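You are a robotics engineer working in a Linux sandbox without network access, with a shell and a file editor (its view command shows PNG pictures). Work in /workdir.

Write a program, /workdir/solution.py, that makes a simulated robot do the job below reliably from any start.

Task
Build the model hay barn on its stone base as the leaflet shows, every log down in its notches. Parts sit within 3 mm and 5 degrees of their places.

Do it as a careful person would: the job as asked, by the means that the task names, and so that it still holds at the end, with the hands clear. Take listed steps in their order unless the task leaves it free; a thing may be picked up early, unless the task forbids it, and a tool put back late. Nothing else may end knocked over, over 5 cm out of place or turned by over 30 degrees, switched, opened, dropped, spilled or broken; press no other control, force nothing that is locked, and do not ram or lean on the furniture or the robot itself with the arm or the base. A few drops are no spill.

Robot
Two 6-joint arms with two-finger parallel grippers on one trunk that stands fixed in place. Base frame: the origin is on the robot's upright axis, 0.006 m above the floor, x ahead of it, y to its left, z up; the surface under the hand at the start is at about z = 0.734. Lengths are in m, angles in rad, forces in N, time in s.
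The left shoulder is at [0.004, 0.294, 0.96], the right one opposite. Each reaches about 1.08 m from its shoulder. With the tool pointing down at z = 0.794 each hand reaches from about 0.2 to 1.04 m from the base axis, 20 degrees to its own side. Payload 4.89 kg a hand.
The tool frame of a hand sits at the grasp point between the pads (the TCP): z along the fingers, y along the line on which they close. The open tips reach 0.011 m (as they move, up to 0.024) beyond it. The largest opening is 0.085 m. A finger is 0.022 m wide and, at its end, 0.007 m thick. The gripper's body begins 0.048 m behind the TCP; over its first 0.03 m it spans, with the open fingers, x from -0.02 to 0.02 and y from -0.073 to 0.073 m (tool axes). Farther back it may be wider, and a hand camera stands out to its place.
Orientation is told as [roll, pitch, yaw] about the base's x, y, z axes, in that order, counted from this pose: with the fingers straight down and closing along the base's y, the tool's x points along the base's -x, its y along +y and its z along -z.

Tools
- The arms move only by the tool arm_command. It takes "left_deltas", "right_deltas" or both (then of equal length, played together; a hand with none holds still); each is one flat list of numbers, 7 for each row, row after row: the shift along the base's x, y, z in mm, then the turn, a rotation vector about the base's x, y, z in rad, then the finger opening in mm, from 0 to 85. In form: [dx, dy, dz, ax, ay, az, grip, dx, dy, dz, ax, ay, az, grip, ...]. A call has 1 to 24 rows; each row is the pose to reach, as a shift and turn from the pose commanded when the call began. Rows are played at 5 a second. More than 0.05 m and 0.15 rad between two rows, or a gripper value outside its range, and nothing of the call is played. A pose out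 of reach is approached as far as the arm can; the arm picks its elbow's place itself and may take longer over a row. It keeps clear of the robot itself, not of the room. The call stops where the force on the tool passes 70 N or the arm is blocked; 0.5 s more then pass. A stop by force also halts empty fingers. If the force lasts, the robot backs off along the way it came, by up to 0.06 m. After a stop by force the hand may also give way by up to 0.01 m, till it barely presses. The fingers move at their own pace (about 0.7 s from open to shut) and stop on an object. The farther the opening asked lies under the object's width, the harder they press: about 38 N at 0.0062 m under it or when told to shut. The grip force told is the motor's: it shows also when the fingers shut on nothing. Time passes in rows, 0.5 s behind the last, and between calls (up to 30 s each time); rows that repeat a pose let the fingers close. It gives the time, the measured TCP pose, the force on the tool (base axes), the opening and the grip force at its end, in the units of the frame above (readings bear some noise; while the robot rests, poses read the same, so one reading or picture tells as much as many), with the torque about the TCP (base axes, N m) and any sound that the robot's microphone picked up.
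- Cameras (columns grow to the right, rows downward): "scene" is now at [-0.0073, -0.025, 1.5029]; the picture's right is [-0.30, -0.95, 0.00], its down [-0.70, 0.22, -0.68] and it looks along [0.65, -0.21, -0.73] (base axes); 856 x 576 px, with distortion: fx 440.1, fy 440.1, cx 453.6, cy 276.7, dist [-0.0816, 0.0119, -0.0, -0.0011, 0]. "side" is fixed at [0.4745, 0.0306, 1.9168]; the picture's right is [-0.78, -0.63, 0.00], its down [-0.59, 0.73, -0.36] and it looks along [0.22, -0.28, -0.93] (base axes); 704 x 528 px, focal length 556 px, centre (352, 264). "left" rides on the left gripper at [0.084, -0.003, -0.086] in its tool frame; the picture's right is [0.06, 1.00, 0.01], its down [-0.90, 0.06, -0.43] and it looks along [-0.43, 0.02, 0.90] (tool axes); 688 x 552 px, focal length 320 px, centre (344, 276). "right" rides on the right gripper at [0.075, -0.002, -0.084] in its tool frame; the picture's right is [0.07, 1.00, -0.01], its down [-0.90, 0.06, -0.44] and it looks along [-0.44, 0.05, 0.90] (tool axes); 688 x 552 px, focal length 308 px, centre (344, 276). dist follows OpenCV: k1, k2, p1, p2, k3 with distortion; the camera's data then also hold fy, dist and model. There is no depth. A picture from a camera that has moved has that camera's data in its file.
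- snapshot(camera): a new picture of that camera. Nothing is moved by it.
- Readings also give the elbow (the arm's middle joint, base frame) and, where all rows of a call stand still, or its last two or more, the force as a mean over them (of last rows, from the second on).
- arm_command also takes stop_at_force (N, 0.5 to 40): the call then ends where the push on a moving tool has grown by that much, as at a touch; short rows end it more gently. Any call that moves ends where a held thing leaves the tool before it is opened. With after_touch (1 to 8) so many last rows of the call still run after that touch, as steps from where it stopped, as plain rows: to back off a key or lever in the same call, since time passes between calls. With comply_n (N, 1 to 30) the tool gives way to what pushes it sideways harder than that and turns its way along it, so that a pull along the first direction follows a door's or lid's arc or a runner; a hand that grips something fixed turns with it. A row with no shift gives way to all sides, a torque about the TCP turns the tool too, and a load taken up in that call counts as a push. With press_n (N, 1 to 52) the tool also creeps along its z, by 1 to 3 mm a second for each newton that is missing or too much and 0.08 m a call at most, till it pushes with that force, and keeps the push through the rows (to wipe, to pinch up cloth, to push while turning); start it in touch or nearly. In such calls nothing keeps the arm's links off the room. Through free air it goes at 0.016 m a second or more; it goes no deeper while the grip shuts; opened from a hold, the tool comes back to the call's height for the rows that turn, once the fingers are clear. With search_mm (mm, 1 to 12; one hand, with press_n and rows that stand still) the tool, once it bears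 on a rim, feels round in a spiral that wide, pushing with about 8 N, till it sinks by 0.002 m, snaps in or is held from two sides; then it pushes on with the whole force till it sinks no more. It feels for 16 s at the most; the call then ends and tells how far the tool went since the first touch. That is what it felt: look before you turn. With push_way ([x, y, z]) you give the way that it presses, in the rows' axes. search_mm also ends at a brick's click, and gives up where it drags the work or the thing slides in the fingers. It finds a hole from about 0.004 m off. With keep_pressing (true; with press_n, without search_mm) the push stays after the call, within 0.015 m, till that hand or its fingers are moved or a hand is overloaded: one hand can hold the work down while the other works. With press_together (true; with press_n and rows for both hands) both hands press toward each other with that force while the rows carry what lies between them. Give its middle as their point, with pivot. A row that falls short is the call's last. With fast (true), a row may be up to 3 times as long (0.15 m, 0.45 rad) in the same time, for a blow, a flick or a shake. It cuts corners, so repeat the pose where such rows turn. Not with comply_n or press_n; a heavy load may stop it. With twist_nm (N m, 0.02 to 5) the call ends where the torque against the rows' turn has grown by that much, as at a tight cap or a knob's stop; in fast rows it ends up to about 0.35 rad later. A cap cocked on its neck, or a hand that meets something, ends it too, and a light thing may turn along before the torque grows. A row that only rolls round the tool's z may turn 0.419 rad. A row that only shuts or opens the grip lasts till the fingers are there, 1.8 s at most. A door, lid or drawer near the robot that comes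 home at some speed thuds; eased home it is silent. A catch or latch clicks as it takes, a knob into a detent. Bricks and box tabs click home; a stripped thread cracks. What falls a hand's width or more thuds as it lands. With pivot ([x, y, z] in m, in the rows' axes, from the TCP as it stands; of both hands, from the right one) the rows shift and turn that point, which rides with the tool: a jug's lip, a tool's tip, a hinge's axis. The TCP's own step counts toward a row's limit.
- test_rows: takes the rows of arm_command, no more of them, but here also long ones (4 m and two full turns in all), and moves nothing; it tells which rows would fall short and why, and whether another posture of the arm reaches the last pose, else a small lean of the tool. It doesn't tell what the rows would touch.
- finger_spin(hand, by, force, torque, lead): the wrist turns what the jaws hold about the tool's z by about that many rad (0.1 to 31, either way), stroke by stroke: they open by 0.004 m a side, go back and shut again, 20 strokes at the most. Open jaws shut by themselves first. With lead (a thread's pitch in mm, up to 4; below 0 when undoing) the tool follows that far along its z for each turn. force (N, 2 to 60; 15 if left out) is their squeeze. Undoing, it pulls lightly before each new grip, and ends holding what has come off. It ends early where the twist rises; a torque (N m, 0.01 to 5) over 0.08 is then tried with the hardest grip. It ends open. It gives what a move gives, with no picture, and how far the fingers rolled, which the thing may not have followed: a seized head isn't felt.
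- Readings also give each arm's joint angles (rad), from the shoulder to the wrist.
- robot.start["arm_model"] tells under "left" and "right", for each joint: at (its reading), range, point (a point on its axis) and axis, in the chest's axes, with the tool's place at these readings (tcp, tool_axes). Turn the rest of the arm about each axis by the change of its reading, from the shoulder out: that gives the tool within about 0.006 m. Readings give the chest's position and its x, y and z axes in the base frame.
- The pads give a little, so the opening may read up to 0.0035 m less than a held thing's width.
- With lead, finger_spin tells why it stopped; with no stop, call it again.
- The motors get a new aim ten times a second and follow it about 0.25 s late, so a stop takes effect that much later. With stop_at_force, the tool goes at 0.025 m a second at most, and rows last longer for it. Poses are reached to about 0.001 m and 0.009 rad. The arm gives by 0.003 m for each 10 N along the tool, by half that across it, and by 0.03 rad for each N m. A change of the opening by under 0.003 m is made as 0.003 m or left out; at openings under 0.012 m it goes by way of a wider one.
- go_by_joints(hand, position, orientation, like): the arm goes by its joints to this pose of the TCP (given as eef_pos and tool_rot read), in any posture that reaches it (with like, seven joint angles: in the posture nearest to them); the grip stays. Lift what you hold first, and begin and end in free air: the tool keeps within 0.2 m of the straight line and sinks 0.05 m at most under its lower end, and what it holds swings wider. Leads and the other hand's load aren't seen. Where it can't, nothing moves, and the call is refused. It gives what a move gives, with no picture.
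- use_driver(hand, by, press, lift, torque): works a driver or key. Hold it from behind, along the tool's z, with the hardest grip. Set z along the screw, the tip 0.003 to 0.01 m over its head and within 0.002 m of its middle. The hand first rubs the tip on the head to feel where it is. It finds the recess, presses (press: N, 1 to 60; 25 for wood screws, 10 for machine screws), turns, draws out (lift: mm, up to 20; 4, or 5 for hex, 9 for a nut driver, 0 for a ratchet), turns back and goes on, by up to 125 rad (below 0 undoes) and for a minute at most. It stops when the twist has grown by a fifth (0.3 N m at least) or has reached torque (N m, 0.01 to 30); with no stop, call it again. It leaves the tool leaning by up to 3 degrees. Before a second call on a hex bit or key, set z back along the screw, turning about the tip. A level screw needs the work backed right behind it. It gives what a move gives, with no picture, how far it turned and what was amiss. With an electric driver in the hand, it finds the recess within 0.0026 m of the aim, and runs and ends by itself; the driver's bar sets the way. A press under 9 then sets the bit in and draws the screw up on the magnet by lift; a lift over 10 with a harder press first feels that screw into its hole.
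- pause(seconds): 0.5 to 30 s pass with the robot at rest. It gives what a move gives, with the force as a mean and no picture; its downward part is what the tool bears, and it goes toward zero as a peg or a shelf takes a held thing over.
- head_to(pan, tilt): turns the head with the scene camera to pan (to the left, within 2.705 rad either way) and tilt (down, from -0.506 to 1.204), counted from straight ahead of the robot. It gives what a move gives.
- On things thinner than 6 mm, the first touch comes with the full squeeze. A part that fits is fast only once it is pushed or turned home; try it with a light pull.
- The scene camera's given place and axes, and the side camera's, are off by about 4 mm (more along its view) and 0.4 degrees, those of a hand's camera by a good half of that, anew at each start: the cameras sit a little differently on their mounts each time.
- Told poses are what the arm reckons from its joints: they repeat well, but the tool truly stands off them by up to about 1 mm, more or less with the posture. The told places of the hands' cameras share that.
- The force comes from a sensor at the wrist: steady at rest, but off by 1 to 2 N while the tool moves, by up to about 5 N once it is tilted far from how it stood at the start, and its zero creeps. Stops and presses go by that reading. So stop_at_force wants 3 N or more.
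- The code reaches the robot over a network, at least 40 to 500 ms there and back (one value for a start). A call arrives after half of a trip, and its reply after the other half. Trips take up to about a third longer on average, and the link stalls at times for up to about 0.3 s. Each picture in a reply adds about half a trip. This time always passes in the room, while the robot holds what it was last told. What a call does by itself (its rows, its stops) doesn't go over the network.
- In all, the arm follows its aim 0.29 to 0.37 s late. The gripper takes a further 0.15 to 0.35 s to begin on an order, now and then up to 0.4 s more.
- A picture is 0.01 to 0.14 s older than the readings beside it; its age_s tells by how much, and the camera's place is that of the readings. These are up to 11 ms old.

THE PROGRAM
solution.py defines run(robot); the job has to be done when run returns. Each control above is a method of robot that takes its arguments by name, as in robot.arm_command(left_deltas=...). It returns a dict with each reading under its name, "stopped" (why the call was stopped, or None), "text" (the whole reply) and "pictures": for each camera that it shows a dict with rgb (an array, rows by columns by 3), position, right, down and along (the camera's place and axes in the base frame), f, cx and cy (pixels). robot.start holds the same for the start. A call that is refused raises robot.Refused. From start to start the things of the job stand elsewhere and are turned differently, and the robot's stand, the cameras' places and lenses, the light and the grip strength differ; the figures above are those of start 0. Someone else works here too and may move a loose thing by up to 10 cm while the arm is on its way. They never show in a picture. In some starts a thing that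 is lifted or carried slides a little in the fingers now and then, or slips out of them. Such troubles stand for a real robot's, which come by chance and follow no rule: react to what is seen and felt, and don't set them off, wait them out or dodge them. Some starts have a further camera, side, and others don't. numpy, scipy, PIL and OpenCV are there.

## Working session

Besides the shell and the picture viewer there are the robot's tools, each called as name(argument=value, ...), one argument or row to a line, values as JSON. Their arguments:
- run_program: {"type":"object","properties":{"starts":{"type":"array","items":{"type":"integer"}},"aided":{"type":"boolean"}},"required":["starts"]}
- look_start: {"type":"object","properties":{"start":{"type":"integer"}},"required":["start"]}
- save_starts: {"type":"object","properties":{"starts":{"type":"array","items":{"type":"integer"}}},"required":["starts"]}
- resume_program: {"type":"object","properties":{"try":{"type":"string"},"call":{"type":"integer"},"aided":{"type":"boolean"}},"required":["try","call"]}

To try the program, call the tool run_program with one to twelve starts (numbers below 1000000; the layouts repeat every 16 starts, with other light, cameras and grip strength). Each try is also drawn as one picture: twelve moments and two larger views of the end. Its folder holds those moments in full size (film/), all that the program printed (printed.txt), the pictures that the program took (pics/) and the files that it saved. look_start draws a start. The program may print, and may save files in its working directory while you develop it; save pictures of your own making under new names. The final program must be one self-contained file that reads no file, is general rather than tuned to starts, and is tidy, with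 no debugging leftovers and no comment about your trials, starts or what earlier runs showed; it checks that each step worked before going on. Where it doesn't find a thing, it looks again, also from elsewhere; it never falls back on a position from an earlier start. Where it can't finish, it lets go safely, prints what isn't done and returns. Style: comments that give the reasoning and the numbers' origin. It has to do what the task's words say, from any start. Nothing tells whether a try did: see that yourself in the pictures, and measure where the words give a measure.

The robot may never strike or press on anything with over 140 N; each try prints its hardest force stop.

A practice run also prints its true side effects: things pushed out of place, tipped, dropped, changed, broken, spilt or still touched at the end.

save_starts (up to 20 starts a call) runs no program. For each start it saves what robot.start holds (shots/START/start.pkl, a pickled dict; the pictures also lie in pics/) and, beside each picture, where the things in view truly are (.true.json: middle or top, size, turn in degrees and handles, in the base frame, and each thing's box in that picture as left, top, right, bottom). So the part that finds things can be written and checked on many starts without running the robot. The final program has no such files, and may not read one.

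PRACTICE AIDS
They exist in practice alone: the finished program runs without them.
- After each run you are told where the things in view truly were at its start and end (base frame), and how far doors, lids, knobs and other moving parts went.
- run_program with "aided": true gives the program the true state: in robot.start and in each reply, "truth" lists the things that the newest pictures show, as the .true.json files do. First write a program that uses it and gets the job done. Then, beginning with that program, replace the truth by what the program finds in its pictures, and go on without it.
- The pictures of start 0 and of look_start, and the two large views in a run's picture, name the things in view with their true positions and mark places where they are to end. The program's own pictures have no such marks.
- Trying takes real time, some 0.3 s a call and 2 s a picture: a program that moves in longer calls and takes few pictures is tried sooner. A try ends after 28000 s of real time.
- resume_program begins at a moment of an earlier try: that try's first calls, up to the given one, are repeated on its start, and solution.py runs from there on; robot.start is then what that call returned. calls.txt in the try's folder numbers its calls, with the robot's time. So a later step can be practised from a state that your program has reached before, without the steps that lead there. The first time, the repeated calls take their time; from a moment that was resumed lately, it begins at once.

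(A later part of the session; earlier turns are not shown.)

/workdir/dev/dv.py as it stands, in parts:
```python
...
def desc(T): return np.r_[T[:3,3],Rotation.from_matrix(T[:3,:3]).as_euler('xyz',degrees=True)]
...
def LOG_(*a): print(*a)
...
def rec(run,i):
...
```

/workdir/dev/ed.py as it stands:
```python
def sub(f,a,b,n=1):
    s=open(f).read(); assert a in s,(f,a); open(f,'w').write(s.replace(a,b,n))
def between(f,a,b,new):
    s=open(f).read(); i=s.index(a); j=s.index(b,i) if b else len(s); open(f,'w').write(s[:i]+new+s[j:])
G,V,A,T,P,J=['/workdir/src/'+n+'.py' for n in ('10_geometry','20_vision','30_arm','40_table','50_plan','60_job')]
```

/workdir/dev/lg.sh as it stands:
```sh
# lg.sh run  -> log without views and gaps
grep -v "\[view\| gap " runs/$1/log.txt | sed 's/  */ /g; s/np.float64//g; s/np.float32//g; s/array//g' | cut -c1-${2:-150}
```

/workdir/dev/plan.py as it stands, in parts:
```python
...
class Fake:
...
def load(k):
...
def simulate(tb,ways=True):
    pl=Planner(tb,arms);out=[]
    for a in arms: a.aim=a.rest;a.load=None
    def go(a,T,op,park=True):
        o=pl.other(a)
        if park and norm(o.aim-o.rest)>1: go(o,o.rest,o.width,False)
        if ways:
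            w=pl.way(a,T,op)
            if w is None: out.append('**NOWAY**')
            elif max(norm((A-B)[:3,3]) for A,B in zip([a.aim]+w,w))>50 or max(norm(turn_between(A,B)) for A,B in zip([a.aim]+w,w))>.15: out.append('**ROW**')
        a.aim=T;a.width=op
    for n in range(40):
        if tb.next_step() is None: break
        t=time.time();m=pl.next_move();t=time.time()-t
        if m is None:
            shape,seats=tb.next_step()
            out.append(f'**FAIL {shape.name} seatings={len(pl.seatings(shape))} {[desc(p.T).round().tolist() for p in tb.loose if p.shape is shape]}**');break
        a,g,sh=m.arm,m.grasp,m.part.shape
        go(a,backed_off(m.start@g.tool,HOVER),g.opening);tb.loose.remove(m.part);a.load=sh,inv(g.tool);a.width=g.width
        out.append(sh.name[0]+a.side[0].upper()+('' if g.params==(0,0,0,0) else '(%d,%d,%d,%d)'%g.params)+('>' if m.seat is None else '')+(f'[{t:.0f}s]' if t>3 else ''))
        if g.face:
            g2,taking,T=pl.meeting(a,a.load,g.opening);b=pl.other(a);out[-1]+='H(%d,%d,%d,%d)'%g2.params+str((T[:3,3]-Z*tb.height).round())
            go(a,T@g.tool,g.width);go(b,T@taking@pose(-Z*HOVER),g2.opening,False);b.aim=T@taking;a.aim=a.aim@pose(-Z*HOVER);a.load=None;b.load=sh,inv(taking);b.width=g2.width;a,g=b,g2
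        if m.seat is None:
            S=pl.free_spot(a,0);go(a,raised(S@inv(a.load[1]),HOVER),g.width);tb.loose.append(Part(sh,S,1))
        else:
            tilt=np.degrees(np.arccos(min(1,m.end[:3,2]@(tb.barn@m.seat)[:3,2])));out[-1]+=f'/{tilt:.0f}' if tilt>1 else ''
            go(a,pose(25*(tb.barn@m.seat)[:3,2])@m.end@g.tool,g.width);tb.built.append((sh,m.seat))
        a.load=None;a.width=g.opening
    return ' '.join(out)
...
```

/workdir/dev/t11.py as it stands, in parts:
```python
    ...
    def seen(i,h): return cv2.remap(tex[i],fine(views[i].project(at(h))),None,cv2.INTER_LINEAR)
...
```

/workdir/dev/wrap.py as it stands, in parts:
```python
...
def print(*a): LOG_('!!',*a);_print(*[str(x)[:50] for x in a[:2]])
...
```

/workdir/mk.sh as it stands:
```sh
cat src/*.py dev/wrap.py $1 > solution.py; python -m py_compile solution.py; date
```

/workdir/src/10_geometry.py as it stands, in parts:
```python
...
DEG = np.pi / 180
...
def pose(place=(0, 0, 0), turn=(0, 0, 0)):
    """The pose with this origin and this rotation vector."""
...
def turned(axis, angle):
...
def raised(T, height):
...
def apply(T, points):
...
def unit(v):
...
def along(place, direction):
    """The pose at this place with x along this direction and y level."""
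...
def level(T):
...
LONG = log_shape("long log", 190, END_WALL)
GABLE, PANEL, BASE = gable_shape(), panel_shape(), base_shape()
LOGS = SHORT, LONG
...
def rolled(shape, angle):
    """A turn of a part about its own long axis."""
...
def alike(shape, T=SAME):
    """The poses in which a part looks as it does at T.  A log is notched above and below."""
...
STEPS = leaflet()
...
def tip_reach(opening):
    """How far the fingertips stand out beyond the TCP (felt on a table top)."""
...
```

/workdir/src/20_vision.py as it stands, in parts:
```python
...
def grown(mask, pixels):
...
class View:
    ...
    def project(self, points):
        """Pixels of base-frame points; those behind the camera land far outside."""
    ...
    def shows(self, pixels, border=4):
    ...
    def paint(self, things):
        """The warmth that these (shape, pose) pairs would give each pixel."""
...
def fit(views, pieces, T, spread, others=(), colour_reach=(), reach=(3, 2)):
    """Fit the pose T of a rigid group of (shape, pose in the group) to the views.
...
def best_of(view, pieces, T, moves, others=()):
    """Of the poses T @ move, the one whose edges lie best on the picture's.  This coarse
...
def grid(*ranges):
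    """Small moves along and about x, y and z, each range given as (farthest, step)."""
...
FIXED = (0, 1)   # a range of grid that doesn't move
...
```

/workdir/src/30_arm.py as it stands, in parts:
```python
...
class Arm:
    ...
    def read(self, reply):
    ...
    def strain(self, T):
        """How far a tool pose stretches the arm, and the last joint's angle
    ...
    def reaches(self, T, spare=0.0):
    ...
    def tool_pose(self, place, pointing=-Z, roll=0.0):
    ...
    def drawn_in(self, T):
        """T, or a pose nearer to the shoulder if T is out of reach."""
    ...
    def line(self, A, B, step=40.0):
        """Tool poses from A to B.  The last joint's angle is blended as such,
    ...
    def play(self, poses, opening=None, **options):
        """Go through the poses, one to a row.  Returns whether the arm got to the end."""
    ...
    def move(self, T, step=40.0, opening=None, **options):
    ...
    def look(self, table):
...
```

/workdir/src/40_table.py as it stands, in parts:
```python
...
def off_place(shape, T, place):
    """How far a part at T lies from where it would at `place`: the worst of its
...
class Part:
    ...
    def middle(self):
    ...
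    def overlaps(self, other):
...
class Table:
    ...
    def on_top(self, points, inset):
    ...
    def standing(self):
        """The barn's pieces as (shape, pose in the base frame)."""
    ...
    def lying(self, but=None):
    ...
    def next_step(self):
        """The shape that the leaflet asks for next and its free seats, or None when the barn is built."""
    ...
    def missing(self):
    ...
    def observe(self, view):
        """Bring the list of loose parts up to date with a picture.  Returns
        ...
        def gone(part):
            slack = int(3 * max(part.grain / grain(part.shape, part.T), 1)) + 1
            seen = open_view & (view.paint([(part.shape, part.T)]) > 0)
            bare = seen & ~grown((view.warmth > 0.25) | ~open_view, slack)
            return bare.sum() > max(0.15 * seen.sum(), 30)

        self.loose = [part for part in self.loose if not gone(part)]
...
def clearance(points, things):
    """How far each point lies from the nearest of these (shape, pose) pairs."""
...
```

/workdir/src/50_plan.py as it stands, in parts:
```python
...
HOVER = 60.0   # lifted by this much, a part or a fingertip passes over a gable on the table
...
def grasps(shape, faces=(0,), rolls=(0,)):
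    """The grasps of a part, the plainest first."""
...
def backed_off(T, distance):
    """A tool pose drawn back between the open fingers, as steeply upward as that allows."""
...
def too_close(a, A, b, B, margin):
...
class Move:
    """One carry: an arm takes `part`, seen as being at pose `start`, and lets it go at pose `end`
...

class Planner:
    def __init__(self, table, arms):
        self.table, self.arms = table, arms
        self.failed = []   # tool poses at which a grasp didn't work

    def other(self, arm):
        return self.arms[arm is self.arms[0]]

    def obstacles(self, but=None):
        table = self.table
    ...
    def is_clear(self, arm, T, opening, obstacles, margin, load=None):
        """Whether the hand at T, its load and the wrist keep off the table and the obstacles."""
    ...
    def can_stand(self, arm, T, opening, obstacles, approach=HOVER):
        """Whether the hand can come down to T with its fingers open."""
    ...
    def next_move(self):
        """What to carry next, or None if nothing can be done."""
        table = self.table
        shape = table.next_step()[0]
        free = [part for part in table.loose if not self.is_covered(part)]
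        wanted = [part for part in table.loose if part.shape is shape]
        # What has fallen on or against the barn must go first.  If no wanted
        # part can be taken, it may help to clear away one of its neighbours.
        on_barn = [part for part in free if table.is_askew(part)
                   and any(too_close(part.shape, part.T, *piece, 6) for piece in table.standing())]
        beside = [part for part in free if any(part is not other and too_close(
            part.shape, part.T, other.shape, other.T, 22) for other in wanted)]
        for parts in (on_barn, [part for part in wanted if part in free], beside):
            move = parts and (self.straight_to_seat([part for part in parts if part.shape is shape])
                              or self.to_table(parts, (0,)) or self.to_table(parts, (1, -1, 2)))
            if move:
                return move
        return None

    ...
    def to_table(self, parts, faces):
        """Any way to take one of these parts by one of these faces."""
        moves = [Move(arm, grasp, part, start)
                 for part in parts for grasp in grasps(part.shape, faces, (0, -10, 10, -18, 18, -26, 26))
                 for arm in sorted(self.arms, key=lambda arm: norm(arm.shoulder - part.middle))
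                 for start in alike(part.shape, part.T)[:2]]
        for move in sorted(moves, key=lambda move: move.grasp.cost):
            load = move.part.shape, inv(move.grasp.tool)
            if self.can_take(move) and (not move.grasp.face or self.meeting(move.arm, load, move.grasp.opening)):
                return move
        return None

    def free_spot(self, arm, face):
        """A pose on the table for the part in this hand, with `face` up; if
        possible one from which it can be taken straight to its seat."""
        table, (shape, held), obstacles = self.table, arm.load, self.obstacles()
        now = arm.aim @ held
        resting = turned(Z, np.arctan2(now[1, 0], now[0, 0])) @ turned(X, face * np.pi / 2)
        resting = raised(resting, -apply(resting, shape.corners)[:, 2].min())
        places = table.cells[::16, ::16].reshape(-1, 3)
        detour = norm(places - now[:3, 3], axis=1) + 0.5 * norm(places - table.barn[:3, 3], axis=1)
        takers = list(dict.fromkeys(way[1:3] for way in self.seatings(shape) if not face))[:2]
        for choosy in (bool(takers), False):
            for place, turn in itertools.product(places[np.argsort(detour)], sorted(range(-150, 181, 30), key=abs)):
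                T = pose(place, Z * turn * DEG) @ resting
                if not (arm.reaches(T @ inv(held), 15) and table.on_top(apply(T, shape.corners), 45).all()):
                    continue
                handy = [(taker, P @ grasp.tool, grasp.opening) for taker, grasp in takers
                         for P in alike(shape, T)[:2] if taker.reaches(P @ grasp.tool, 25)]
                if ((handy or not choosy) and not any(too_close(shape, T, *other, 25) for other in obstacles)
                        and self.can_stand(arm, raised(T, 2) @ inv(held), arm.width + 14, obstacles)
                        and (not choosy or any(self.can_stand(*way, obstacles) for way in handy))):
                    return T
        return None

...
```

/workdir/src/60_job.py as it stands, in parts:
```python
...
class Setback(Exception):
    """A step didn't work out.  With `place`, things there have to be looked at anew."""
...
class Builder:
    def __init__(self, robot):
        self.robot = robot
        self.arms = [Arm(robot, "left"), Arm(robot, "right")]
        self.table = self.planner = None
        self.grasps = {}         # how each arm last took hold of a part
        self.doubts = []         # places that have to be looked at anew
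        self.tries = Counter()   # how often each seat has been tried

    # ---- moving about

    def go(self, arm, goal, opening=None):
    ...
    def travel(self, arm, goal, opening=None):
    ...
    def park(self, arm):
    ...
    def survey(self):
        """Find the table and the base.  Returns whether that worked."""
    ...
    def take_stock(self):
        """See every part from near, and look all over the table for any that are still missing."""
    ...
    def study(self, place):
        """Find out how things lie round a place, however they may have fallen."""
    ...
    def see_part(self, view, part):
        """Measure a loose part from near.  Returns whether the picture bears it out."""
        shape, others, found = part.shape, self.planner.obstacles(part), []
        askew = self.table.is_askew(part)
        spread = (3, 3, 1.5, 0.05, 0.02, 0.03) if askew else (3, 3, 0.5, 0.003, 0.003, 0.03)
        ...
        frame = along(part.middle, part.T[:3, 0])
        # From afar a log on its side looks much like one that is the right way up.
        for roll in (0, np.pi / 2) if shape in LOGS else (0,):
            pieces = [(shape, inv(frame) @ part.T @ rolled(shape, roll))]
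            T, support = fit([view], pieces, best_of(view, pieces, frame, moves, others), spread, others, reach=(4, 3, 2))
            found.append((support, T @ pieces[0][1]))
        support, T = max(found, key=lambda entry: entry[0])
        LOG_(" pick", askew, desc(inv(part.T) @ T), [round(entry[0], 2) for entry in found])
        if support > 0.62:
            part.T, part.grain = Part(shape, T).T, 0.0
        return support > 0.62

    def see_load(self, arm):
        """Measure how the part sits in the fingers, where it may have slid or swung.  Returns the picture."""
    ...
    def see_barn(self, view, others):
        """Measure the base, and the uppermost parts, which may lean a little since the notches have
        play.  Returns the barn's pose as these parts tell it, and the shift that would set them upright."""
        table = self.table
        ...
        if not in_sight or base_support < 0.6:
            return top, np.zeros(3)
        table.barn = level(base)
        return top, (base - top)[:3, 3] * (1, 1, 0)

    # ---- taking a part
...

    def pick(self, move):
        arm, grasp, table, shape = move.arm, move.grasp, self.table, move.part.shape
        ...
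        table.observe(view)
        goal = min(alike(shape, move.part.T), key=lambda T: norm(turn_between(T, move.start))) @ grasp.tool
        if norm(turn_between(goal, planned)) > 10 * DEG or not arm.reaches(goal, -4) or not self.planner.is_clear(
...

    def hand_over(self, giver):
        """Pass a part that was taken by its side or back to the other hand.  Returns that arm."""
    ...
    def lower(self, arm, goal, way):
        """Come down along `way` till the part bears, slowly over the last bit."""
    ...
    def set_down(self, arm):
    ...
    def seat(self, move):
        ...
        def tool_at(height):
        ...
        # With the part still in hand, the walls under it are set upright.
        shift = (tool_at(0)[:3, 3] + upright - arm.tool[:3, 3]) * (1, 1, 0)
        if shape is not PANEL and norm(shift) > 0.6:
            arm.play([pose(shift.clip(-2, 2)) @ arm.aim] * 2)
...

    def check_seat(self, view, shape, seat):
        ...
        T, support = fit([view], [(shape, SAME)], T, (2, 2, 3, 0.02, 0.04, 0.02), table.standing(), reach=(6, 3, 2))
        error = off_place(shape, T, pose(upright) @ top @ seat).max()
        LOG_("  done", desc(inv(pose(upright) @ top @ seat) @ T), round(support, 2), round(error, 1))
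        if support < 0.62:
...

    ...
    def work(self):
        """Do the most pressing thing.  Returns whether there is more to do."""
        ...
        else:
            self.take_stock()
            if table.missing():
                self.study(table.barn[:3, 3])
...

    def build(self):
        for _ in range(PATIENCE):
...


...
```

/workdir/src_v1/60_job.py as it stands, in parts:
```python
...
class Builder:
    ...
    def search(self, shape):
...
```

View /workdir/runs/011_start5/film.png

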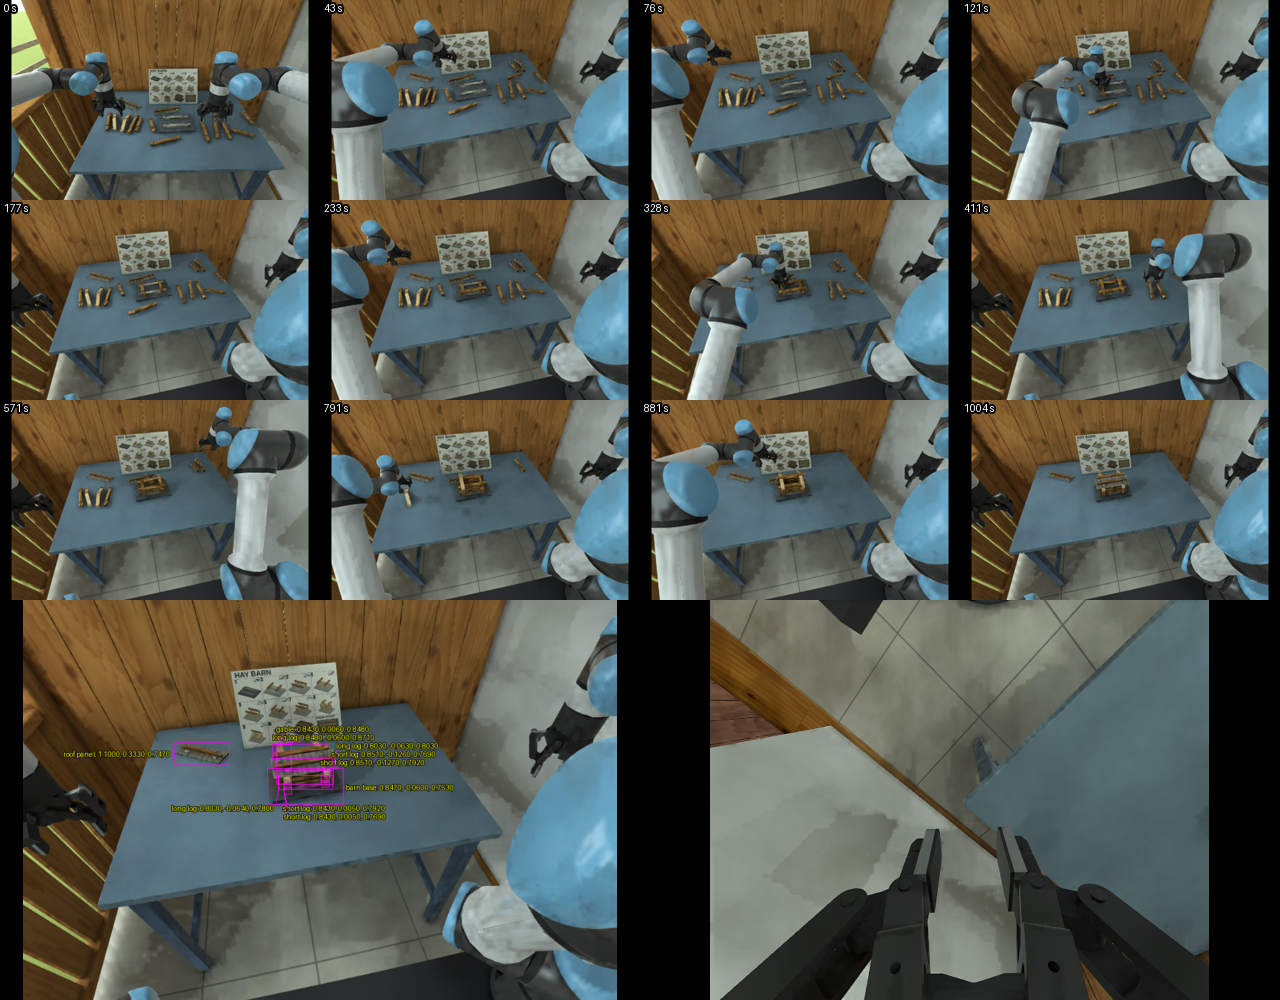

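```bash
cd /workdir && export OMP_NUM_THREADS=1; cat > dev/t13.py <<'E'
exec(open('/workdir/dev/dv.py').read())
import re
# which views remove parts by the gone test; and upright-vs-side scores at picks
for run in sys.argv[1:]:
    L=open(f'/workdir/runs/{run}/log.txt').read().split('\n')
    for k,l in enumerate(L):
        m=re.search(r'\[view (\d+)',l)
        if not m or not (L[k+1].startswith(' pick') or L[k+1].startswith('stock')): continue
        i=int(m.group(1));v,tb,d=rec(run,i)
        fixed=tb.standing();open_view=v.clear&~grown(v.paint(fixed)>0,2)
        for p in tb.loose:
            ray=p.middle-v.eye;g=(ray@ray)/abs(ray[2])/v.picture['f']
            slack=int(3*max(p.grain/g,1))+1;seen=open_view&(v.paint([(p.shape,p.T)])>0);bare=seen&~grown((v.warmth>.25)|~open_view,slack)
            if bare.sum()>max(.04*seen.sum(),15): print(run,i,'GONE' if bare.sum()>max(.15*seen.sum(),30) else 'near',p.shape.name,p.middle.round(),'grain',round(g,1),'bare',bare.sum(),'seen',seen.sum(),'all',(v.paint([(p.shape,p.T)])>0).sum(),'w',np.median(v.warmth[bare]).round(2))
        if L[k+1].startswith(' pick') and ',' in L[k+1]:
            p=min((p for p in tb.loose if p.shape in LOGS),key=lambda p:norm(p.middle-v.tool[:3,3]),default=None)
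            if p is None or norm((p.middle-v.tool[:3,3])[:2])>90: continue
            fr=along(p.middle,p.T[:3,0]);oth=tb.standing()+tb.lying(p);R=[]
            for roll in (0,np.pi/2):
                pcs=[(p.shape,inv(fr)@p.T@rolled(p.shape,roll))]
                T,s=fit([v],pcs,best_of(v,pcs,fr,grid((36,1),(14,1),FIXED,FIXED,FIXED,(3*DEG,DEG)),oth),(3,3,.5,.003,.003,.03),oth,reach=(4,3,2))
                R.append((s,v.paint([(p.shape,T@pcs[0][1])])))
            df=v.clear&~grown(R[0][1]==R[1][1],1)
            print(run,i,'  sup %.2f %.2f'%(R[0][0],R[1][0]),'misfit',[round(float(abs(r[1]-v.warmth.clip(0,1))[df].mean()),2) for r in R],df.sum())
E
(python dev/t13.py 011_start15 011_start4 > /tmp/a.txt 2>&1 &); python dev/t13.py 011_start3 011_start5 > /tmp/b.txt 2>&1; sleep 5; cat /tmp/a.txt /tmp/b.txt
```

```text
011_start15 11 GONE short log [ 837. -386.  760.] grain 0.7 bare 6186 seen 7829 all 7829 w -0.01
011_start15 11   sup 0.36 0.47 misfit [0.55, 0.45] 283
011_start15 13   sup 0.88 0.84 misfit [0.05, 0.95] 536
011_start15 18   sup 0.87 0.78 misfit [0.09, 0.91] 547
011_start15 23   sup 0.97 0.85 misfit [0.04, 0.96] 668
011_start15 28   sup 0.95 0.84 misfit [0.04, 0.96] 654
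011_start15 33   sup 0.88 0.83 misfit [0.02, 0.98] 524
011_start15 38   sup 0.88 0.79 misfit [0.03, 0.97] 544
011_start15 43   sup 0.99 0.91 misfit [0.04, 0.96] 665
011_start15 50   sup 0.95 0.87 misfit [0.07, 0.93] 664
011_start15 55   sup 0.93 0.83 misfit [0.04, 0.96] 681
011_start15 63   sup 0.94 0.80 misfit [0.03, 0.97] 676
011_start15 68   sup 0.90 0.83 misfit [0.03, 0.97] 557
011_start15 73 GONE roof panel [ 972. -189.  754.] grain 1.7 bare 170 seen 661 all 661 w -0.03
011_start15 73   sup 0.73 0.67 misfit [0.08, 0.92] 261
011_start15 82   sup 0.92 0.79 misfit [0.04, 0.96] 543
011_start15 87   sup 0.95 0.88 misfit [0.04, 0.96] 756
011_start15 92   sup 0.91 0.77 misfit [0.04, 0.96] 954
011_start15 107   sup 0.90 0.79 misfit [0.07, 0.93] 484
011_start15 112   sup 0.90 0.81 misfit [0.04, 0.96] 734
011_start4 10   sup 0.88 0.75 misfit [0.04, 0.96] 882
011_start4 15   sup 0.92 0.76 misfit [0.06, 0.94] 887
011_start4 19   sup 0.91 0.84 misfit [0.04, 0.96] 1171
011_start4 23   sup 0.96 0.80 misfit [0.04, 0.96] 1163
011_start4 27 near roof panel [ 912. -232.  742.] grain 2.8 bare 42 seen 927 all 927 w -0.01
011_start4 27   sup 0.94 0.79 misfit [0.02, 0.98] 866
011_start4 31   sup 0.95 0.81 misfit [0.03, 0.97] 886
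011_start4 35   sup 0.92 0.89 misfit [0.07, 0.93] 1157
011_start4 40   sup 0.93 0.74 misfit [0.06, 0.94] 1146
011_start4 44   sup 0.91 0.75 misfit [0.03, 0.97] 884
011_start4 48   sup 0.98 0.83 misfit [0.03, 0.97] 819
011_start4 52   sup 0.89 0.78 misfit [0.03, 0.97] 868
011_start4 56   sup 0.92 0.82 misfit [0.06, 0.94] 1153
011_start4 60   sup 0.96 0.74 misfit [0.04, 0.96] 1267
011_start4 73   sup 0.98 0.85 misfit [0.05, 0.95] 1124
011_start3 9   sup 0.92 0.75 misfit [0.04, 0.96] 700
011_start3 13   sup 0.95 0.81 misfit [0.02, 0.98] 674
011_start3 17   sup 0.94 0.79 misfit [0.06, 0.94] 731
011_start3 21   sup 0.88 0.84 misfit [0.02, 0.98] 679
011_start3 25   sup 0.90 0.79 misfit [0.03, 0.97] 707
011_start3 30   sup 0.90 0.75 misfit [0.02, 0.98] 552
011_start3 34   sup 0.94 0.86 misfit [0.01, 0.99] 893
011_start3 38   sup 0.98 0.80 misfit [0.05, 0.95] 946
011_start3 42   sup 0.85 0.80 misfit [0.01, 0.99] 694
011_start3 46   sup 0.90 0.73 misfit [0.01, 0.99] 387
011_start3 50   sup 0.96 0.80 misfit [0.02, 0.98] 967
011_start3 54   sup 0.98 0.81 misfit [0.02, 0.98] 887
011_start3 66   sup 0.97 0.80 misfit [0.01, 0.99] 948
011_start3 70   sup 0.95 0.89 misfit [0.02, 0.98] 884
011_start3 77   sup 0.96 0.88 misfit [0.01, 0.99] 884
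011_start3 86   sup 0.94 0.83 misfit [0.03, 0.97] 941
011_start5 9 GONE short log [825. 112. 747.] grain 0.6 bare 9814 seen 9814 all 9814 w -0.02
011_start5 9   sup 0.40 0.37 misfit [0.53, 0.47] 1541
011_start5 13   sup 0.88 0.81 misfit [0.02, 0.98] 714
011_start5 20   sup 0.93 0.78 misfit [0.03, 0.97] 786
011_start5 28   sup 0.98 0.85 misfit [0.05, 0.95] 996
011_start5 35   sup 0.93 0.84 misfit [0.04, 0.96] 896
011_start5 42   sup 0.89 0.83 misfit [0.03, 0.97] 707
011_start5 49   sup 0.97 0.73 misfit [0.02, 0.98] 734
011_start5 57   sup 0.96 0.81 misfit [0.05, 0.95] 918
011_start5 64   sup 0.95 0.83 misfit [0.01, 0.99] 993
011_start5 71   sup 0.95 0.74 misfit [0.02, 0.98] 749
011_start5 78   sup 0.93 0.74 misfit [0.03, 0.97] 645
011_start5 85   sup 0.95 0.82 misfit [0.05, 0.95] 906
011_start5 92   sup 0.92 0.77 misfit [0.04, 0.96] 703
011_start5 113   sup 0.94 0.68 misfit [0.04, 0.96] 1530
```

```bash
cd /workdir && export OMP_NUM_THREADS=1; cat dev/show.py; python dev/show.py v/a.png 1 011_start15:73
```

```text
exec(open('/workdir/dev/dv.py').read())
# show.py out cols run:i ...   draws the recorded table state and load on each view
ims=[]
for a in sys.argv[3:]:
    run,i=a.split(':');v,tb,d=rec(run+'/' if 'start' in run else run,int(i)) if 0 else rec(run,int(i))
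    im=drawmap(v,tb)
    if d['load']:
        for q in v.edges(SH[d['load'][0]],v.tool@d['load'][1])[1]: cv2.circle(im,tuple(np.rint(q).astype(int).tolist()),1,(0,255,0),-1)
    im=cv2.resize(im,(688,552));cv2.putText(im,a,(5,20),0,.6,(0,255,255),2);ims.append(im)
c=int(sys.argv[2]);ims+=[0*ims[0]]*(-len(ims)%c)
cv2.imwrite(sys.argv[1],np.vstack([np.hstack(ims[i:i+c]) for i in range(0,len(ims),c)]))
```

View /workdir/v/a.png

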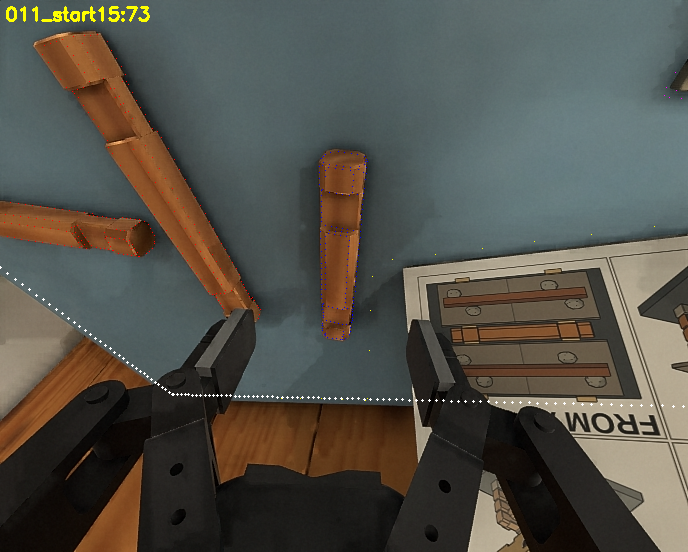

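```bash
cd /workdir && export OMP_NUM_THREADS=1; cp -r src src_v2; cat > /tmp/e.py <<'E'
exec(open('/workdir/dev/ed.py').read())
sub(T,"""            return bare.sum() > max(0.15 * seen.sum(), 30)
""","""            return view.shows(view.project(part.middle)) and bare.sum() > max(0.15 * seen.sum(), 30)
""")
# planner: slides
sub(P,'''class Planner:
''','''class Slide:
    """For a part that can't be gripped where it lies: the shut fingertips
    press on its top at pose `tool` and draw it over the table by `shift`."""

    def __init__(self, arm, part, tool, shift):
        self.arm, self.part, self.tool, self.shift = arm, part, tool, shift


class Planner:
''')
sub(P,'''                              or self.to_table(parts, (0,)) or self.to_table(parts, (1, -1, 2)))
''','''                              or self.to_table(parts, (0,)) or self.to_table(parts, (1, -1, 2))
                              or self.slide(parts))
''')
sub(P,'''        """What to carry next, or None if nothing can be done."""''','''        """What to carry or slide next, or None if nothing can be done."""''')
sub(P,'''        moves = [Move(arm, grasp, part, start)
                 for part in parts for grasp in grasps(part.shape, faces, (0, -10, 10, -18, 18, -26, 26))
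''','''        # A panel's pole is too low for a rolled hand to get a hold on it.
        moves = [Move(arm, grasp, part, start) for part in parts
                 for grasp in grasps(part.shape, faces, (0,) if part.shape is PANEL else (0, -10, 10, -18, 18))
''')
sub(P,'''    def free_spot(self''','''    def slide(self, parts):
        """The shortest slide that brings one of these parts into the open and within easy reach."""
        table = self.table
        for distance, part in itertools.product(range(40, 300, 30), parts):
            shape, obstacles = part.shape, self.obstacles(part)
            for angle in np.arange(0, 360, 15) * DEG:
                shift = distance * (level(part.T) @ turned(Z, angle))[:3, 0]
                end = pose(shift) @ part.T
                # Pushed sideways at its top, a gable or a log falls over.
                if ((shape is PANEL or abs(np.sin(angle)) < 0.6)
                        and table.on_top(apply(end, shape.corners), 30).all()
                        and any(arm.reaches(arm.tool_pose(part.middle + shift + Z * HOVER), 20) for arm in self.arms)
                        and not any(too_close(shape, end, *other, 22) for other in obstacles)
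                        and not any(too_close(shape, pose(shift * gone / distance) @ part.T, *other, min(gone / 8 - 5, 6))
                                    for gone in range(20, distance, 20) for other in obstacles)
                        and (found := self.pressing(part, shift))):
                    return found
        return None

    def pressing(self, part, shift):
        """A slide of this part by this shift, with the tool as upright as it can be; or None."""
        obstacles = self.obstacles(part)
        plumb = part.middle + np.outer(np.arange(60, -20, -0.5), Z)
        top = plumb[(clearance(plumb, [(part.shape, part.T)]) < 0.3).argmax()]
        for lean, arm, roll in itertools.product(np.arange(0, 51, 10) * DEG, self.arms, (0, 2.8, -2.8, 1.4, -1.4)):
            outward = unit((top - arm.shoulder) * (1, 1, 0))
            T = arm.tool_pose(top, np.sin(lean) * outward - np.cos(lean) * Z, roll)
            # It is the lowest edge of the tips that bears.
            T = T @ pose((*((11, 7) * (3 * T[2, :2] / max(np.sin(lean), 0.1)).clip(-1, 1)), -tip_reach(0)))
            if all(self.can_stand(arm, pose(t * shift) @ T, 0, obstacles) for t in (0, 1, 0.5, 0.25, 0.75)):
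                return Slide(arm, part, T, shift)
        return None

    def free_spot(self''')
# job
sub(J,'''        self.tries = Counter()   # how often each seat has been tried
''','''        self.tries = Counter()   # how often each seat has been tried
        self.unfound = None      # the parts that the last search of the table didn't turn up
        self.dead_ends = 0
''')
between(J,"        # From afar a log on its side looks","        LOG_(\" pick\"",'''        for roll in (0, np.pi / 2) if shape in LOGS else (0,):
            pieces = [(shape, inv(frame) @ part.T @ rolled(shape, roll))]
            T, support = fit([view], pieces, best_of(view, pieces, frame, moves, others), spread, others, reach=(4, 3, 2))
            T = T @ pieces[0][1]
            found.append((support, T, view.paint([*others, (shape, T)])))
        # A log on its side has much the same edges as one that is the right way up,
        # but what is under it shows through its notches.
        notches = view.clear & ~grown(found[0][2] == found[-1][2], 1)
        support, T, _ = max(found, key=lambda entry: entry[0]
                            - 0.3 * abs(entry[2] - view.warmth)[notches].sum() / (notches.sum() + 50))
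''')
sub(J,'''Returns the barn's pose as these parts tell it, and the shift that would set them upright."""''','''Returns the barn's pose as these parts tell it, and as they would if they were set upright."""''')
sub(J,'''            return top, np.zeros(3)
        table.barn = level(base)
        return top, (base - top)[:3, 3] * (1, 1, 0)
''','''            return top, top
        table.barn = level(base)
        return top, raised(base, (top - base)[2, 3])
''')
sub(J,'''        shift = (tool_at(0)[:3, 3] + upright - arm.tool[:3, 3]) * (1, 1, 0)
''','''        shift = (upright @ inner - arm.tool @ arm.load[1])[:3, 3] * (1, 1, 0)
''')
sub(J,'off_place(shape, T, pose(upright) @ top @ seat)','off_place(shape, T, upright @ seat)')
sub(J,'inv(pose(upright) @ top @ seat)','inv(upright @ seat)')
between(J,"    def pick(self, move):","        goal = min(alike(shape, move.part.T)",'''    def approach(self, arm, part, goal, opening):
        """Hover over the goal and measure the part from there, since it may have been moved."""
        table, hover = self.table, backed_off(goal, HOVER)
        # Wide open, the fingers hide less of the part.
        wide = self.planner.is_clear(arm, hover, 70, self.planner.obstacles(part), 4)
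        self.travel(arm, hover, max(opening, 70) if wide else opening)
        view = arm.look(table)
        if not self.see_part(view, part):
            table.loose.remove(part)
            table.observe(view)
            self.planner.failed.append(goal)
            moved = not table.missing() and not any(part.overlaps(other) for other in table.loose)
            table.loose = [other for other in table.loose if not part.overlaps(other)]
            raise Setback(f"the {part.shape.name} doesn't lie as it did", None if moved else part.middle)
        table.observe(view)

    def slide(self, move):
        arm, part, expected = move.arm, move.part, move.part.middle
        self.approach(arm, part, move.tool, 0)
        goal = pose(part.middle - expected) @ move.tool
        arm.move(raised(goal, HOVER / 2), opening=0)
        self.lower(arm, raised(goal, -2), -Z)
        LOG_("  touch", desc(inv(goal) @ arm.tool), (arm.tool - goal)[:3, 3], arm.force)
        if abs((arm.tool - goal)[2, 3]) < 5:
            # The arm gives by 0.3 mm for each newton, so this presses with about 4 N more.
            goal = raised(arm.tool, -1.2)
            arm.play([goal] + arm.line(goal, pose(move.shift) @ goal, 5), stop_at_force=15)
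            LOG_("  slid", (arm.tool - goal)[:3, 3], arm.force)
            part.T = pose((arm.tool - goal)[:3, 3] * (1, 1, 0)) @ part.T
        self.planner.failed.append(move.tool)
        arm.move(arm.drawn_in(raised(arm.aim, HOVER)), step=10)
        self.table.loose = [other for other in self.table.loose if other is not part]
        self.doubts.append(part.middle)

    def pick(self, move):
        arm, grasp, table, shape = move.arm, move.grasp, self.table, move.part.shape
        planned = move.start @ grasp.tool
        self.approach(arm, move.part, planned, grasp.opening)
''')
between(J,"        else:\n            self.take_stock()","    def build(self)",'''        elif self.unfound is None or table.missing() - self.unfound:
            self.take_stock()
            if table.missing():
                self.study(table.barn[:3, 3])
            self.unfound = table.missing()
        elif move := self.planner.next_move():
            self.carry_out(move)
        else:
            # Before giving up, everything that matters is looked at and tried afresh.
            self.dead_ends += 1
            self.planner.failed.clear()
            self.unfound = None
            for part in table.loose[:]:
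                if part.shape is table.next_step()[0]:
                    table.loose.remove(part)
                    self.doubts.append(part.middle)
        return self.dead_ends < 3

    def carry_out(self, move):
        if isinstance(move, Slide):
            LOG_("slide", move.part.shape.name, move.arm.side, desc(move.tool), move.shift)
            self.slide(move)
            return
        LOG_(move.part.shape.name, move.arm.side, move.grasp.params, move.start[:2, 3].round(), "seat" if move.seat is not None else "table", move.arm.reply["clock"])
        self.pick(move)
        if move.seat is not None:
            self.seat(move)
        else:
            self.set_down(self.hand_over(move.arm) if move.grasp.face else move.arm)

''')
sub('/workdir/dev/plan.py',"        a,g,sh=m.arm","""        if isinstance(m,Slide):
            go(m.arm,backed_off(m.tool,HOVER),0);m.part.T=pose(m.shift)@m.part.T;m.arm.aim=pose(m.shift)@m.arm.aim
            out.append(f'slide{m.arm.side[0].upper()}({m.shift[:2].round()},lean {np.degrees(np.arccos(-m.tool[2,2].clip(-1,1))):.0f},roll {m.arm.strain(m.tool)[1]:.1f})[{t:.0f}s]');continue
        a,g,sh=m.arm""")
E
python /tmp/e.py; (python dev/plan.py 5 6 > /tmp/p1.txt 2>&1 &); python dev/plan.py 9 12; sleep 10; cat /tmp/p1.txt
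```

```text
9 sR sL lR lL sR sL lR lR sR sR lR lR gL gL lR rR slideL([-78.  63.],lean 20,roll -0.0)[1s] rL 15.7
12 sL sR lR lR sR sR lL lR sR sR lL lR(0,-40,-8,0) gL gL(0,0,-8,0) lR(0,0,48,0)> lR rR(0,0,-8,0) slideL([-63. 114.],lean 20,roll 1.4)[1s] rL 11.1
5 sL sR lL lR sL sR lR lR(0,0,-8,0) sR sR(0,0,-32,0) lL lL(0,-20,-24,0) gL gL(0,0,-24,0) lR(0,0,-32,0) slideL([-153.   47.],lean 40,roll -0.0)[1s] rL **FAIL roof panel seatings=39 [[1000.0, 2.0, 737.0, 0.0, 0.0, 103.0]]** 11.2
6 sR sR lR lL sR sR(0,-9,0,0) lR lL sR sR(0,0,0,10)> sR lL lR gL gL lR rR(0,0,-16,0) slideL([-94.  90.],lean 30,roll -0.0)[1s] rL 12.6
```

```bash
cd /workdir && export OMP_NUM_THREADS=1; cat > /tmp/t.py <<'E'
__name__='x';exec(open('/workdir/dev/plan.py').read())
tb=load(5);pl=Planner(tb,arms)
tb.loose=[p for p in tb.loose if p.shape is PANEL and p.T[1,3]<100];part=tb.loose[0]
tb.built+=[(s,T) for s,seats in STEPS[:-1] for T in seats]
print(desc(tb.barn),desc(part.T),apply(tb.top,tb.backdrop.solids[0].corners)[[0,4]])
obs=pl.obstacles(part);top=part.middle+10*Z
for lean,arm in itertools.product(np.arange(20,61,5)*DEG,arms):
    r=[]
    for roll in (0,.7,-.7,1.4,-1.4,2.1,-2.1,2.8,-2.8):
        outward=unit((top-arm.shoulder)*(1,1,0));T=arm.tool_pose(top,np.sin(lean)*outward-np.cos(lean)*Z,roll)
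        T=T@pose((*((11,7)*(3*T[2,:2]/max(np.sin(lean),.1)).clip(-1,1)),-tip_reach(0)))
        r.append(''.join('01'[int(b)] for b in (arm.reaches(T),arm.reaches(backed_off(T,60)),pl.is_clear(arm,T,0,obs,1.5),pl.is_clear(arm,backed_off(T,60),0,obs,1.5))))
    print(round(lean/DEG),arm.side,r,round(arm.strain(T)[0]))
for d in range(40,400,30):
    o=[]
    for a in np.arange(0,360,15):
        shift=d*(level(part.T)@turned(Z,a*DEG))[:3,0];end=pose(shift)@part.T
        c=[tb.on_top(apply(end,PANEL.corners),30).all(),not any(too_close(PANEL,end,*other,22) for other in obs),not any(too_close(PANEL,pose(shift*g/d)@part.T,*other,min(g/8-5,6)) for g in range(20,d,20) for other in obs)]
        if all(c): o.append((int(a),round(min(arm.strain(arm.tool_pose(part.middle+shift+Z*HOVER))[0] for arm in arms))))
    print(d,o)
E
python /tmp/t.py
```

```text
[848. -60. 737.   0.   0. -86.] [999.53   2.38 737.     0.     0.   102.64] [[1093.4  -299.22  737.  ]
 [1089.13  190.76  737.  ]]
20 left ['0001', '0001', '0001', '0001', '0001', '0001', '0001', '0001', '0001'] 844
20 right ['0001', '0001', '0001', '0011', '0001', '0001', '0001', '0011', '0001'] 848
25 left ['0001', '0001', '0001', '0100', '0100', '0101', '0001', '0001', '0001'] 825
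25 right ['0001', '0001', '0001', '0111', '0100', '0001', '0001', '0001', '0001'] 829
30 left ['0001', '0101', '0101', '0100', '1100', '0101', '0100', '0101', '0001'] 808
30 right ['0001', '0101', '0101', '0101', '0100', '0100', '0101', '0001', '0001'] 811
35 left ['1101', '1101', '1100', '1100', '1100', '1101', '1100', '1101', '1101'] 793
35 right ['1100', '1100', '1100', '1101', '1100', '1100', '1101', '1101', '1101'] 796
40 left ['1101', '1101', '1100', '1100', '1100', '1101', '1100', '1101', '1101'] 780
40 right ['1100', '1100', '1100', '1100', '1100', '1100', '1101', '1101', '1101'] 783
45 left ['1101', '1100', '1100', '1100', '1100', '1101', '1100', '1101', '1101'] 770
45 right ['1100', '1100', '1100', '1100', '1100', '1100', '1100', '1101', '1101'] 773
50 left ['1100', '1100', '1100', '1100', '1100', '1101', '1100', '1101', '1101'] 762
50 right ['1100', '1100', '1100', '1100', '1100', '1100', '1100', '1100', '1100'] 765
55 left ['1100', '1100', '1100', '1100', '1100', '1101', '1100', '1101', '1100'] 758
55 right ['1100', '1100', '1100', '1100', '1100', '1100', '1100', '1100', '1100'] 760
60 left ['1100', '1100', '1100', '1100', '1100', '1101', '1100', '1100', '1100'] 756
60 right ['1100', '1100', '1100', '1100', '1100', '1100', '1100', '1100', '1100'] 758
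40 [(345, 909)]
70 [(345, 900)]
100 [(345, 891)]
130 [(345, 883)]
160 [(345, 876)]
190 []
220 [(0, 809)]
250 [(0, 797)]
280 [(0, 785)]
310 [(0, 774), (345, 853)]
340 [(0, 764), (345, 852)]
370 [(0, 755), (345, 851)]
```

```bash
cd /workdir && export OMP_NUM_THREADS=1; cat > /tmp/e.py <<'E'
exec(open('/workdir/dev/ed.py').read())
between(P,"        obstacles = self.obstacles(part)\n        plumb","            outward = unit((top",'''        obstacles, lengthwise = self.obstacles(part), unit(shift) @ part.T[:3, 0]
        # Drawn lengthwise, a part also follows a finger on its leading end.
        offsets = [0, 0.88 * part.shape.half_length * np.sign(lengthwise)][:2 if abs(lengthwise) > 0.8 else 1]
        for offset, lean, arm, roll in itertools.product(
                offsets, np.arange(0, 51, 10) * DEG, self.arms, (0, 2.8, -2.8, 1.4, -1.4)):
            plumb = part.middle + offset * part.T[:3, 0] + np.outer(np.arange(60, -20, -0.5), Z)
            top = plumb[(clearance(plumb, [(part.shape, part.T)]) < 0.3).argmax()]
''')
E
python /tmp/e.py; python dev/plan.py 5
cat > dev/x_slide.py <<'E'

def _run(robot):
    b=Builder(robot);b.survey();b.take_stock();b.unfound=b.table.missing()
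    for p in [p for p in b.table.loose if p.shape is PANEL and p.middle[0]>930]+[p for p in b.table.loose if p.shape is LONG][:1]:
        m=b.planner.slide([p])
        if not m: LOG_('none');continue
        try:
            b.carry_out(m);b.work()
            q=min(b.table.loose,key=lambda q:norm(q.middle-p.middle));LOG_('result',desc(inv(p.T)@q.T))
        except Setback as e: print(e)
    for a in b.arms:b.park(a)
E
sh mk.sh dev/x_slide.py
```

```text
5 sL sR lL lR sL sR lR lR(0,0,-8,0) sR sR(0,0,-32,0) lL lL(0,-20,-24,0) gL gL(0,0,-24,0) lR(0,0,-32,0) slideL([-153.   47.],lean 40,roll -0.0)[1s] rL slideL([-61. 273.],lean 20,roll -0.0)[0s] rL(0,0,48,0)/14 8.8
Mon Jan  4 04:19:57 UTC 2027
```

run_program(
  starts=[5,6,12],
)

```text
start 5: the program ran to its end; ended at 100 s after 44 calls; force stops 0; side effects: none; picture: runs/012_start5/film.png
truly, at the start (base frame, m): barn base middle [0.848, -0.06, 0.753], turned -86.0 degrees; short log middle [0.823, 0.112, 0.748], turned -163.0 degrees; short log middle [0.743, -0.509, 0.748], turned 65.0 degrees; long log middle [0.676, 0.019, 0.748], turned -73.0 degrees; long log middle [0.765, -0.258, 0.748], turned 1.0 degrees; short log middle [1.07, -0.456, 0.748], turned 9.0 degrees; short log middle [0.945, -0.42, 0.748], turned 106.0 degrees; long log middle [0.791, -0.342, 0.748], turned -9.0 degrees; long log middle [0.841, 0.253, 0.748], turned -8.0 degrees; short log middle [0.831, 0.211, 0.748], turned 173.0 degrees; short log middle [0.895, -0.612, 0.748], turned -170.0 degrees; long log middle [0.866, 0.443, 0.748], turned -168.0 degrees; long log middle [0.781, -0.409, 0.748], turned 1.0 degrees; long log middle [1.089, -0.514, 0.748], turned -176.0 degrees; gable middle [0.848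, 0.31, 0.759], turned -4.0 degrees; roof panel middle [1.09, 0.338, 0.747], turned -122.0 degrees
truly, at the end (base frame, m): barn base middle [0.848, -0.06, 0.753], turned -86.0 degrees; short log middle [0.823, 0.112, 0.748], turned -163.0 degrees; short log middle [0.743, -0.509, 0.748], turned 65.0 degrees; long log middle [0.676, 0.019, 0.748], turned -73.0 degrees; long log middle [0.765, -0.258, 0.748], turned 1.0 degrees; short log middle [1.07, -0.456, 0.748], turned 9.0 degrees; short log middle [0.945, -0.42, 0.748], turned 106.0 degrees; long log middle [0.791, -0.342, 0.748], turned -9.0 degrees; long log middle [0.841, 0.253, 0.748], turned -8.0 degrees; short log middle [0.831, 0.211, 0.748], turned 173.0 degrees; short log middle [0.895, -0.612, 0.748], turned -170.0 degrees; long log middle [0.896, 0.458, 0.748], turned -168.0 degrees; long log middle [0.781, -0.409, 0.748], turned 1.0 degrees; long log middle [1.089, -0.514, 0.748], turned -176.0 degrees; gable middle [0.848, 0.31, 0.759], turned -4.0 degrees; roof panel middle [1.09, 0.338, 0.747], turned -122.0 degrees

start 6: the program ran to its end; ended at 87 s after 46 calls; force stops 0; side effects: none; picture: runs/012_start6/film.png
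truly, at the start (base frame, m): barn base middle [0.71, -0.114, 0.749], turned -85.0 degrees; short log middle [0.757, 0.055, 0.744], turned 179.0 degrees; short log middle [0.609, -0.572, 0.744], turned 24.0 degrees; long log middle [0.632, -0.404, 0.744], turned -9.0 degrees; long log middle [0.803, -0.654, 0.744], turned -175.0 degrees; short log middle [0.884, -0.538, 0.744], turned -1.0 degrees; short log middle [0.952, -0.382, 0.744], turned -2.0 degrees; long log middle [0.713, -0.281, 0.744], turned -6.0 degrees; long log middle [0.75, 0.205, 0.744], turned -179.0 degrees; short log middle [0.922, -0.474, 0.744], turned -19.0 degrees; short log middle [0.621, -0.444, 0.744], turned -9.0 degrees; long log middle [0.833, 0.144, 0.744], turned -6.0 degrees; long log middle [0.747, 0.099, 0.744], turned -4.0 degrees; long log middle [0.721, -0.329, 0.744], turned 177.0 degrees; gable middle [0.695, 0.28, 0.755], turned 13.0 degrees; roof panel middle [1.037, 0.217, 0.743], turned 91.0 degrees
truly, at the end (base frame, m): barn base middle [0.71, -0.114, 0.749], turned -85.0 degrees; short log middle [0.757, 0.055, 0.744], turned 179.0 degrees; short log middle [0.609, -0.572, 0.744], turned 24.0 degrees; long log middle [0.632, -0.404, 0.744], turned -9.0 degrees; long log middle [0.803, -0.654, 0.744], turned -175.0 degrees; short log middle [0.884, -0.538, 0.744], turned -1.0 degrees; short log middle [0.952, -0.382, 0.744], turned -2.0 degrees; long log middle [0.713, -0.281, 0.744], turned -6.0 degrees; long log middle [0.75, 0.205, 0.744], turned -179.0 degrees; short log middle [0.922, -0.474, 0.744], turned -19.0 degrees; short log middle [0.621, -0.444, 0.744], turned -9.0 degrees; long log middle [0.871, 0.14, 0.744], turned -6.0 degrees; long log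 middle [0.747, 0.099, 0.744], turned -4.0 degrees; long log middle [0.721, -0.329, 0.744], turned 177.0 degrees; gable middle [0.695, 0.28, 0.755], turned 13.0 degrees; roof panel middle [1.037, 0.217, 0.743], turned 91.0 degrees

start 12: the program ran to its end; ended at 104 s after 47 calls; force stops 0; side effects: none; picture: runs/012_start12/film.png
truly, at the start (base frame, m): barn base middle [0.768, -0.138, 0.749], turned -105.0 degrees; short log middle [0.894, -0.573, 0.743], turned 69.0 degrees; short log middle [0.773, 0.056, 0.743], turned 179.0 degrees; long log middle [1.025, -0.42, 0.743], turned -29.0 degrees; long log middle [0.692, -0.37, 0.743], turned 165.0 degrees; short log middle [0.686, 0.126, 0.743], turned 26.0 degrees; short log middle [0.569, -0.494, 0.743], turned 25.0 degrees; long log middle [0.689, -0.31, 0.743], turned -13.0 degrees; long log middle [0.83, 0.2, 0.743], turned -8.0 degrees; short log middle [0.918, -0.459, 0.743], turned 5.0 degrees; short log middle [0.722, -0.467, 0.743], turned -10.0 degrees; long log middle [0.823, 0.367, 0.743], turned -180.0 degrees; long log middle [1.091, -0.542, 0.743], turned -151.0 degrees; long log middle [0.716, -0.556, 0.743], turned 177.0 degrees; gable middle [0.882, 0.243, 0.754], turned -5.0 degrees; roof panel middle [0.973, 0.039, 0.742], turned -91.0 degrees
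truly, at the end (base frame, m): barn base middle [0.768, -0.138, 0.749], turned -105.0 degrees; short log middle [0.894, -0.573, 0.743], turned 69.0 degrees; short log middle [0.773, 0.056, 0.743], turned 179.0 degrees; long log middle [1.025, -0.42, 0.743], turned -29.0 degrees; long log middle [0.692, -0.37, 0.743], turned 165.0 degrees; short log middle [0.686, 0.126, 0.743], turned 26.0 degrees; short log middle [0.569, -0.494, 0.743], turned 25.0 degrees; long log middle [0.689, -0.31, 0.743], turned -13.0 degrees; long log middle [0.644, 0.227, 0.743], turned -8.0 degrees; short log middle [0.918, -0.459, 0.743], turned 5.0 degrees; short log middle [0.722, -0.467, 0.743], turned -10.0 degrees; long log middle [0.823, 0.367, 0.743], turned -180.0 degrees; long log middle [1.091, -0.542, 0.743], turned -151.0 degrees; long log middle [0.716, -0.556, 0.743], turned 177.0 degrees; gable middle [0.882, 0.243, 0.754], turned -5.0 degrees; roof panel middle [0.973, 0.039, 0.742], turned -91.0 degrees
```

```bash
cd /workdir && for s in 5 6 12; do sh dev/lg.sh 012_start$s | grep -v stock; done
```

```text
base [847.6 -60.5 736.8 0. 0.1 93.4] 0.91
none
none
slide long log left [ 866.7 443.2 783. 180. 0. -168.8] [35.7 18. 0. ]
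 pick False [-0.5 0.1 0.1 0. 0. 0. ] [0.92, 0.81]
 touch [-0.4 0.1 0.8 0.1 0.2 0.2] [ 0.4 0.2 -0.8] [0.1 0.4 0.7]
 slid [35.5 17.1 1.1] [-1.5 -0.2 2.7]
 stray 3353 0.96 ('long log', ([897.1, 459. , 736. , 0.6, -0.1, 11.7]), 0.91)
studied [901.6 460.3 747.6] 17 1 []
result [-4.6 -0.4 -0.6 0.6 -0.1 -0. ]
cpu 15.211046981
base [ 712.2 -113.4 735.2 -0.1 0. 94.6] 0.88
none
slide long log left [831.8 143.9 781. 180. 0. 169.7] [39.8 -4.3 0. ]
 pick False [ 0.3 0.7 -0.3 -0. -0. 0.1] [0.94, 0.84]
 touch [-0.3 0.1 2.1 -0.2 0. -0.1] [ 0.3 0. -2.1] [-1.1 0.4 4.8]
 slid [39.3 -4.3 1.2] [-1.3 1.4 5.1]
 stray 3367 1.05 ('long log', ([870.4, 139.4, 733.6, 0.5, -0.1, -6.1]), 0.92)
studied [870.8 139. 745.2] 17 1 []
result [ 0.4 -0.5 -0.5 0.8 -0.2 180. ]
cpu 15.916663839
base [ 768.7 -138.4 731.8 0. 0. 75.1] 0.94
none
none
slide long log left [831.2 199.5 778.2 180. 0. 173.7] [-188.1 26.5 0. ]
 pick False [ 0.6 -0.8 0.8 -0. 0. -0. ] [0.91, 0.79]
 touch [ 0.8 -0.3 0.5 -0. -0.1 0.1] [-0.8 -0.2 -0.5] [-0.6 -0.4 0.7]
 slid [-187.1 26.4 1.1] [ 1.9 -0.3 4.5]
 stray 3389 0.96 ('long log', ([644.1, 226.3, 732.7, 0.6, 0. , -8.1]), 0.85)
studied [643.6 226.8 743.5] 17 1 []
result [ -0.7 0. 0.1 1.7 0.1 179.9]
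cpu 14.829839465000001
```

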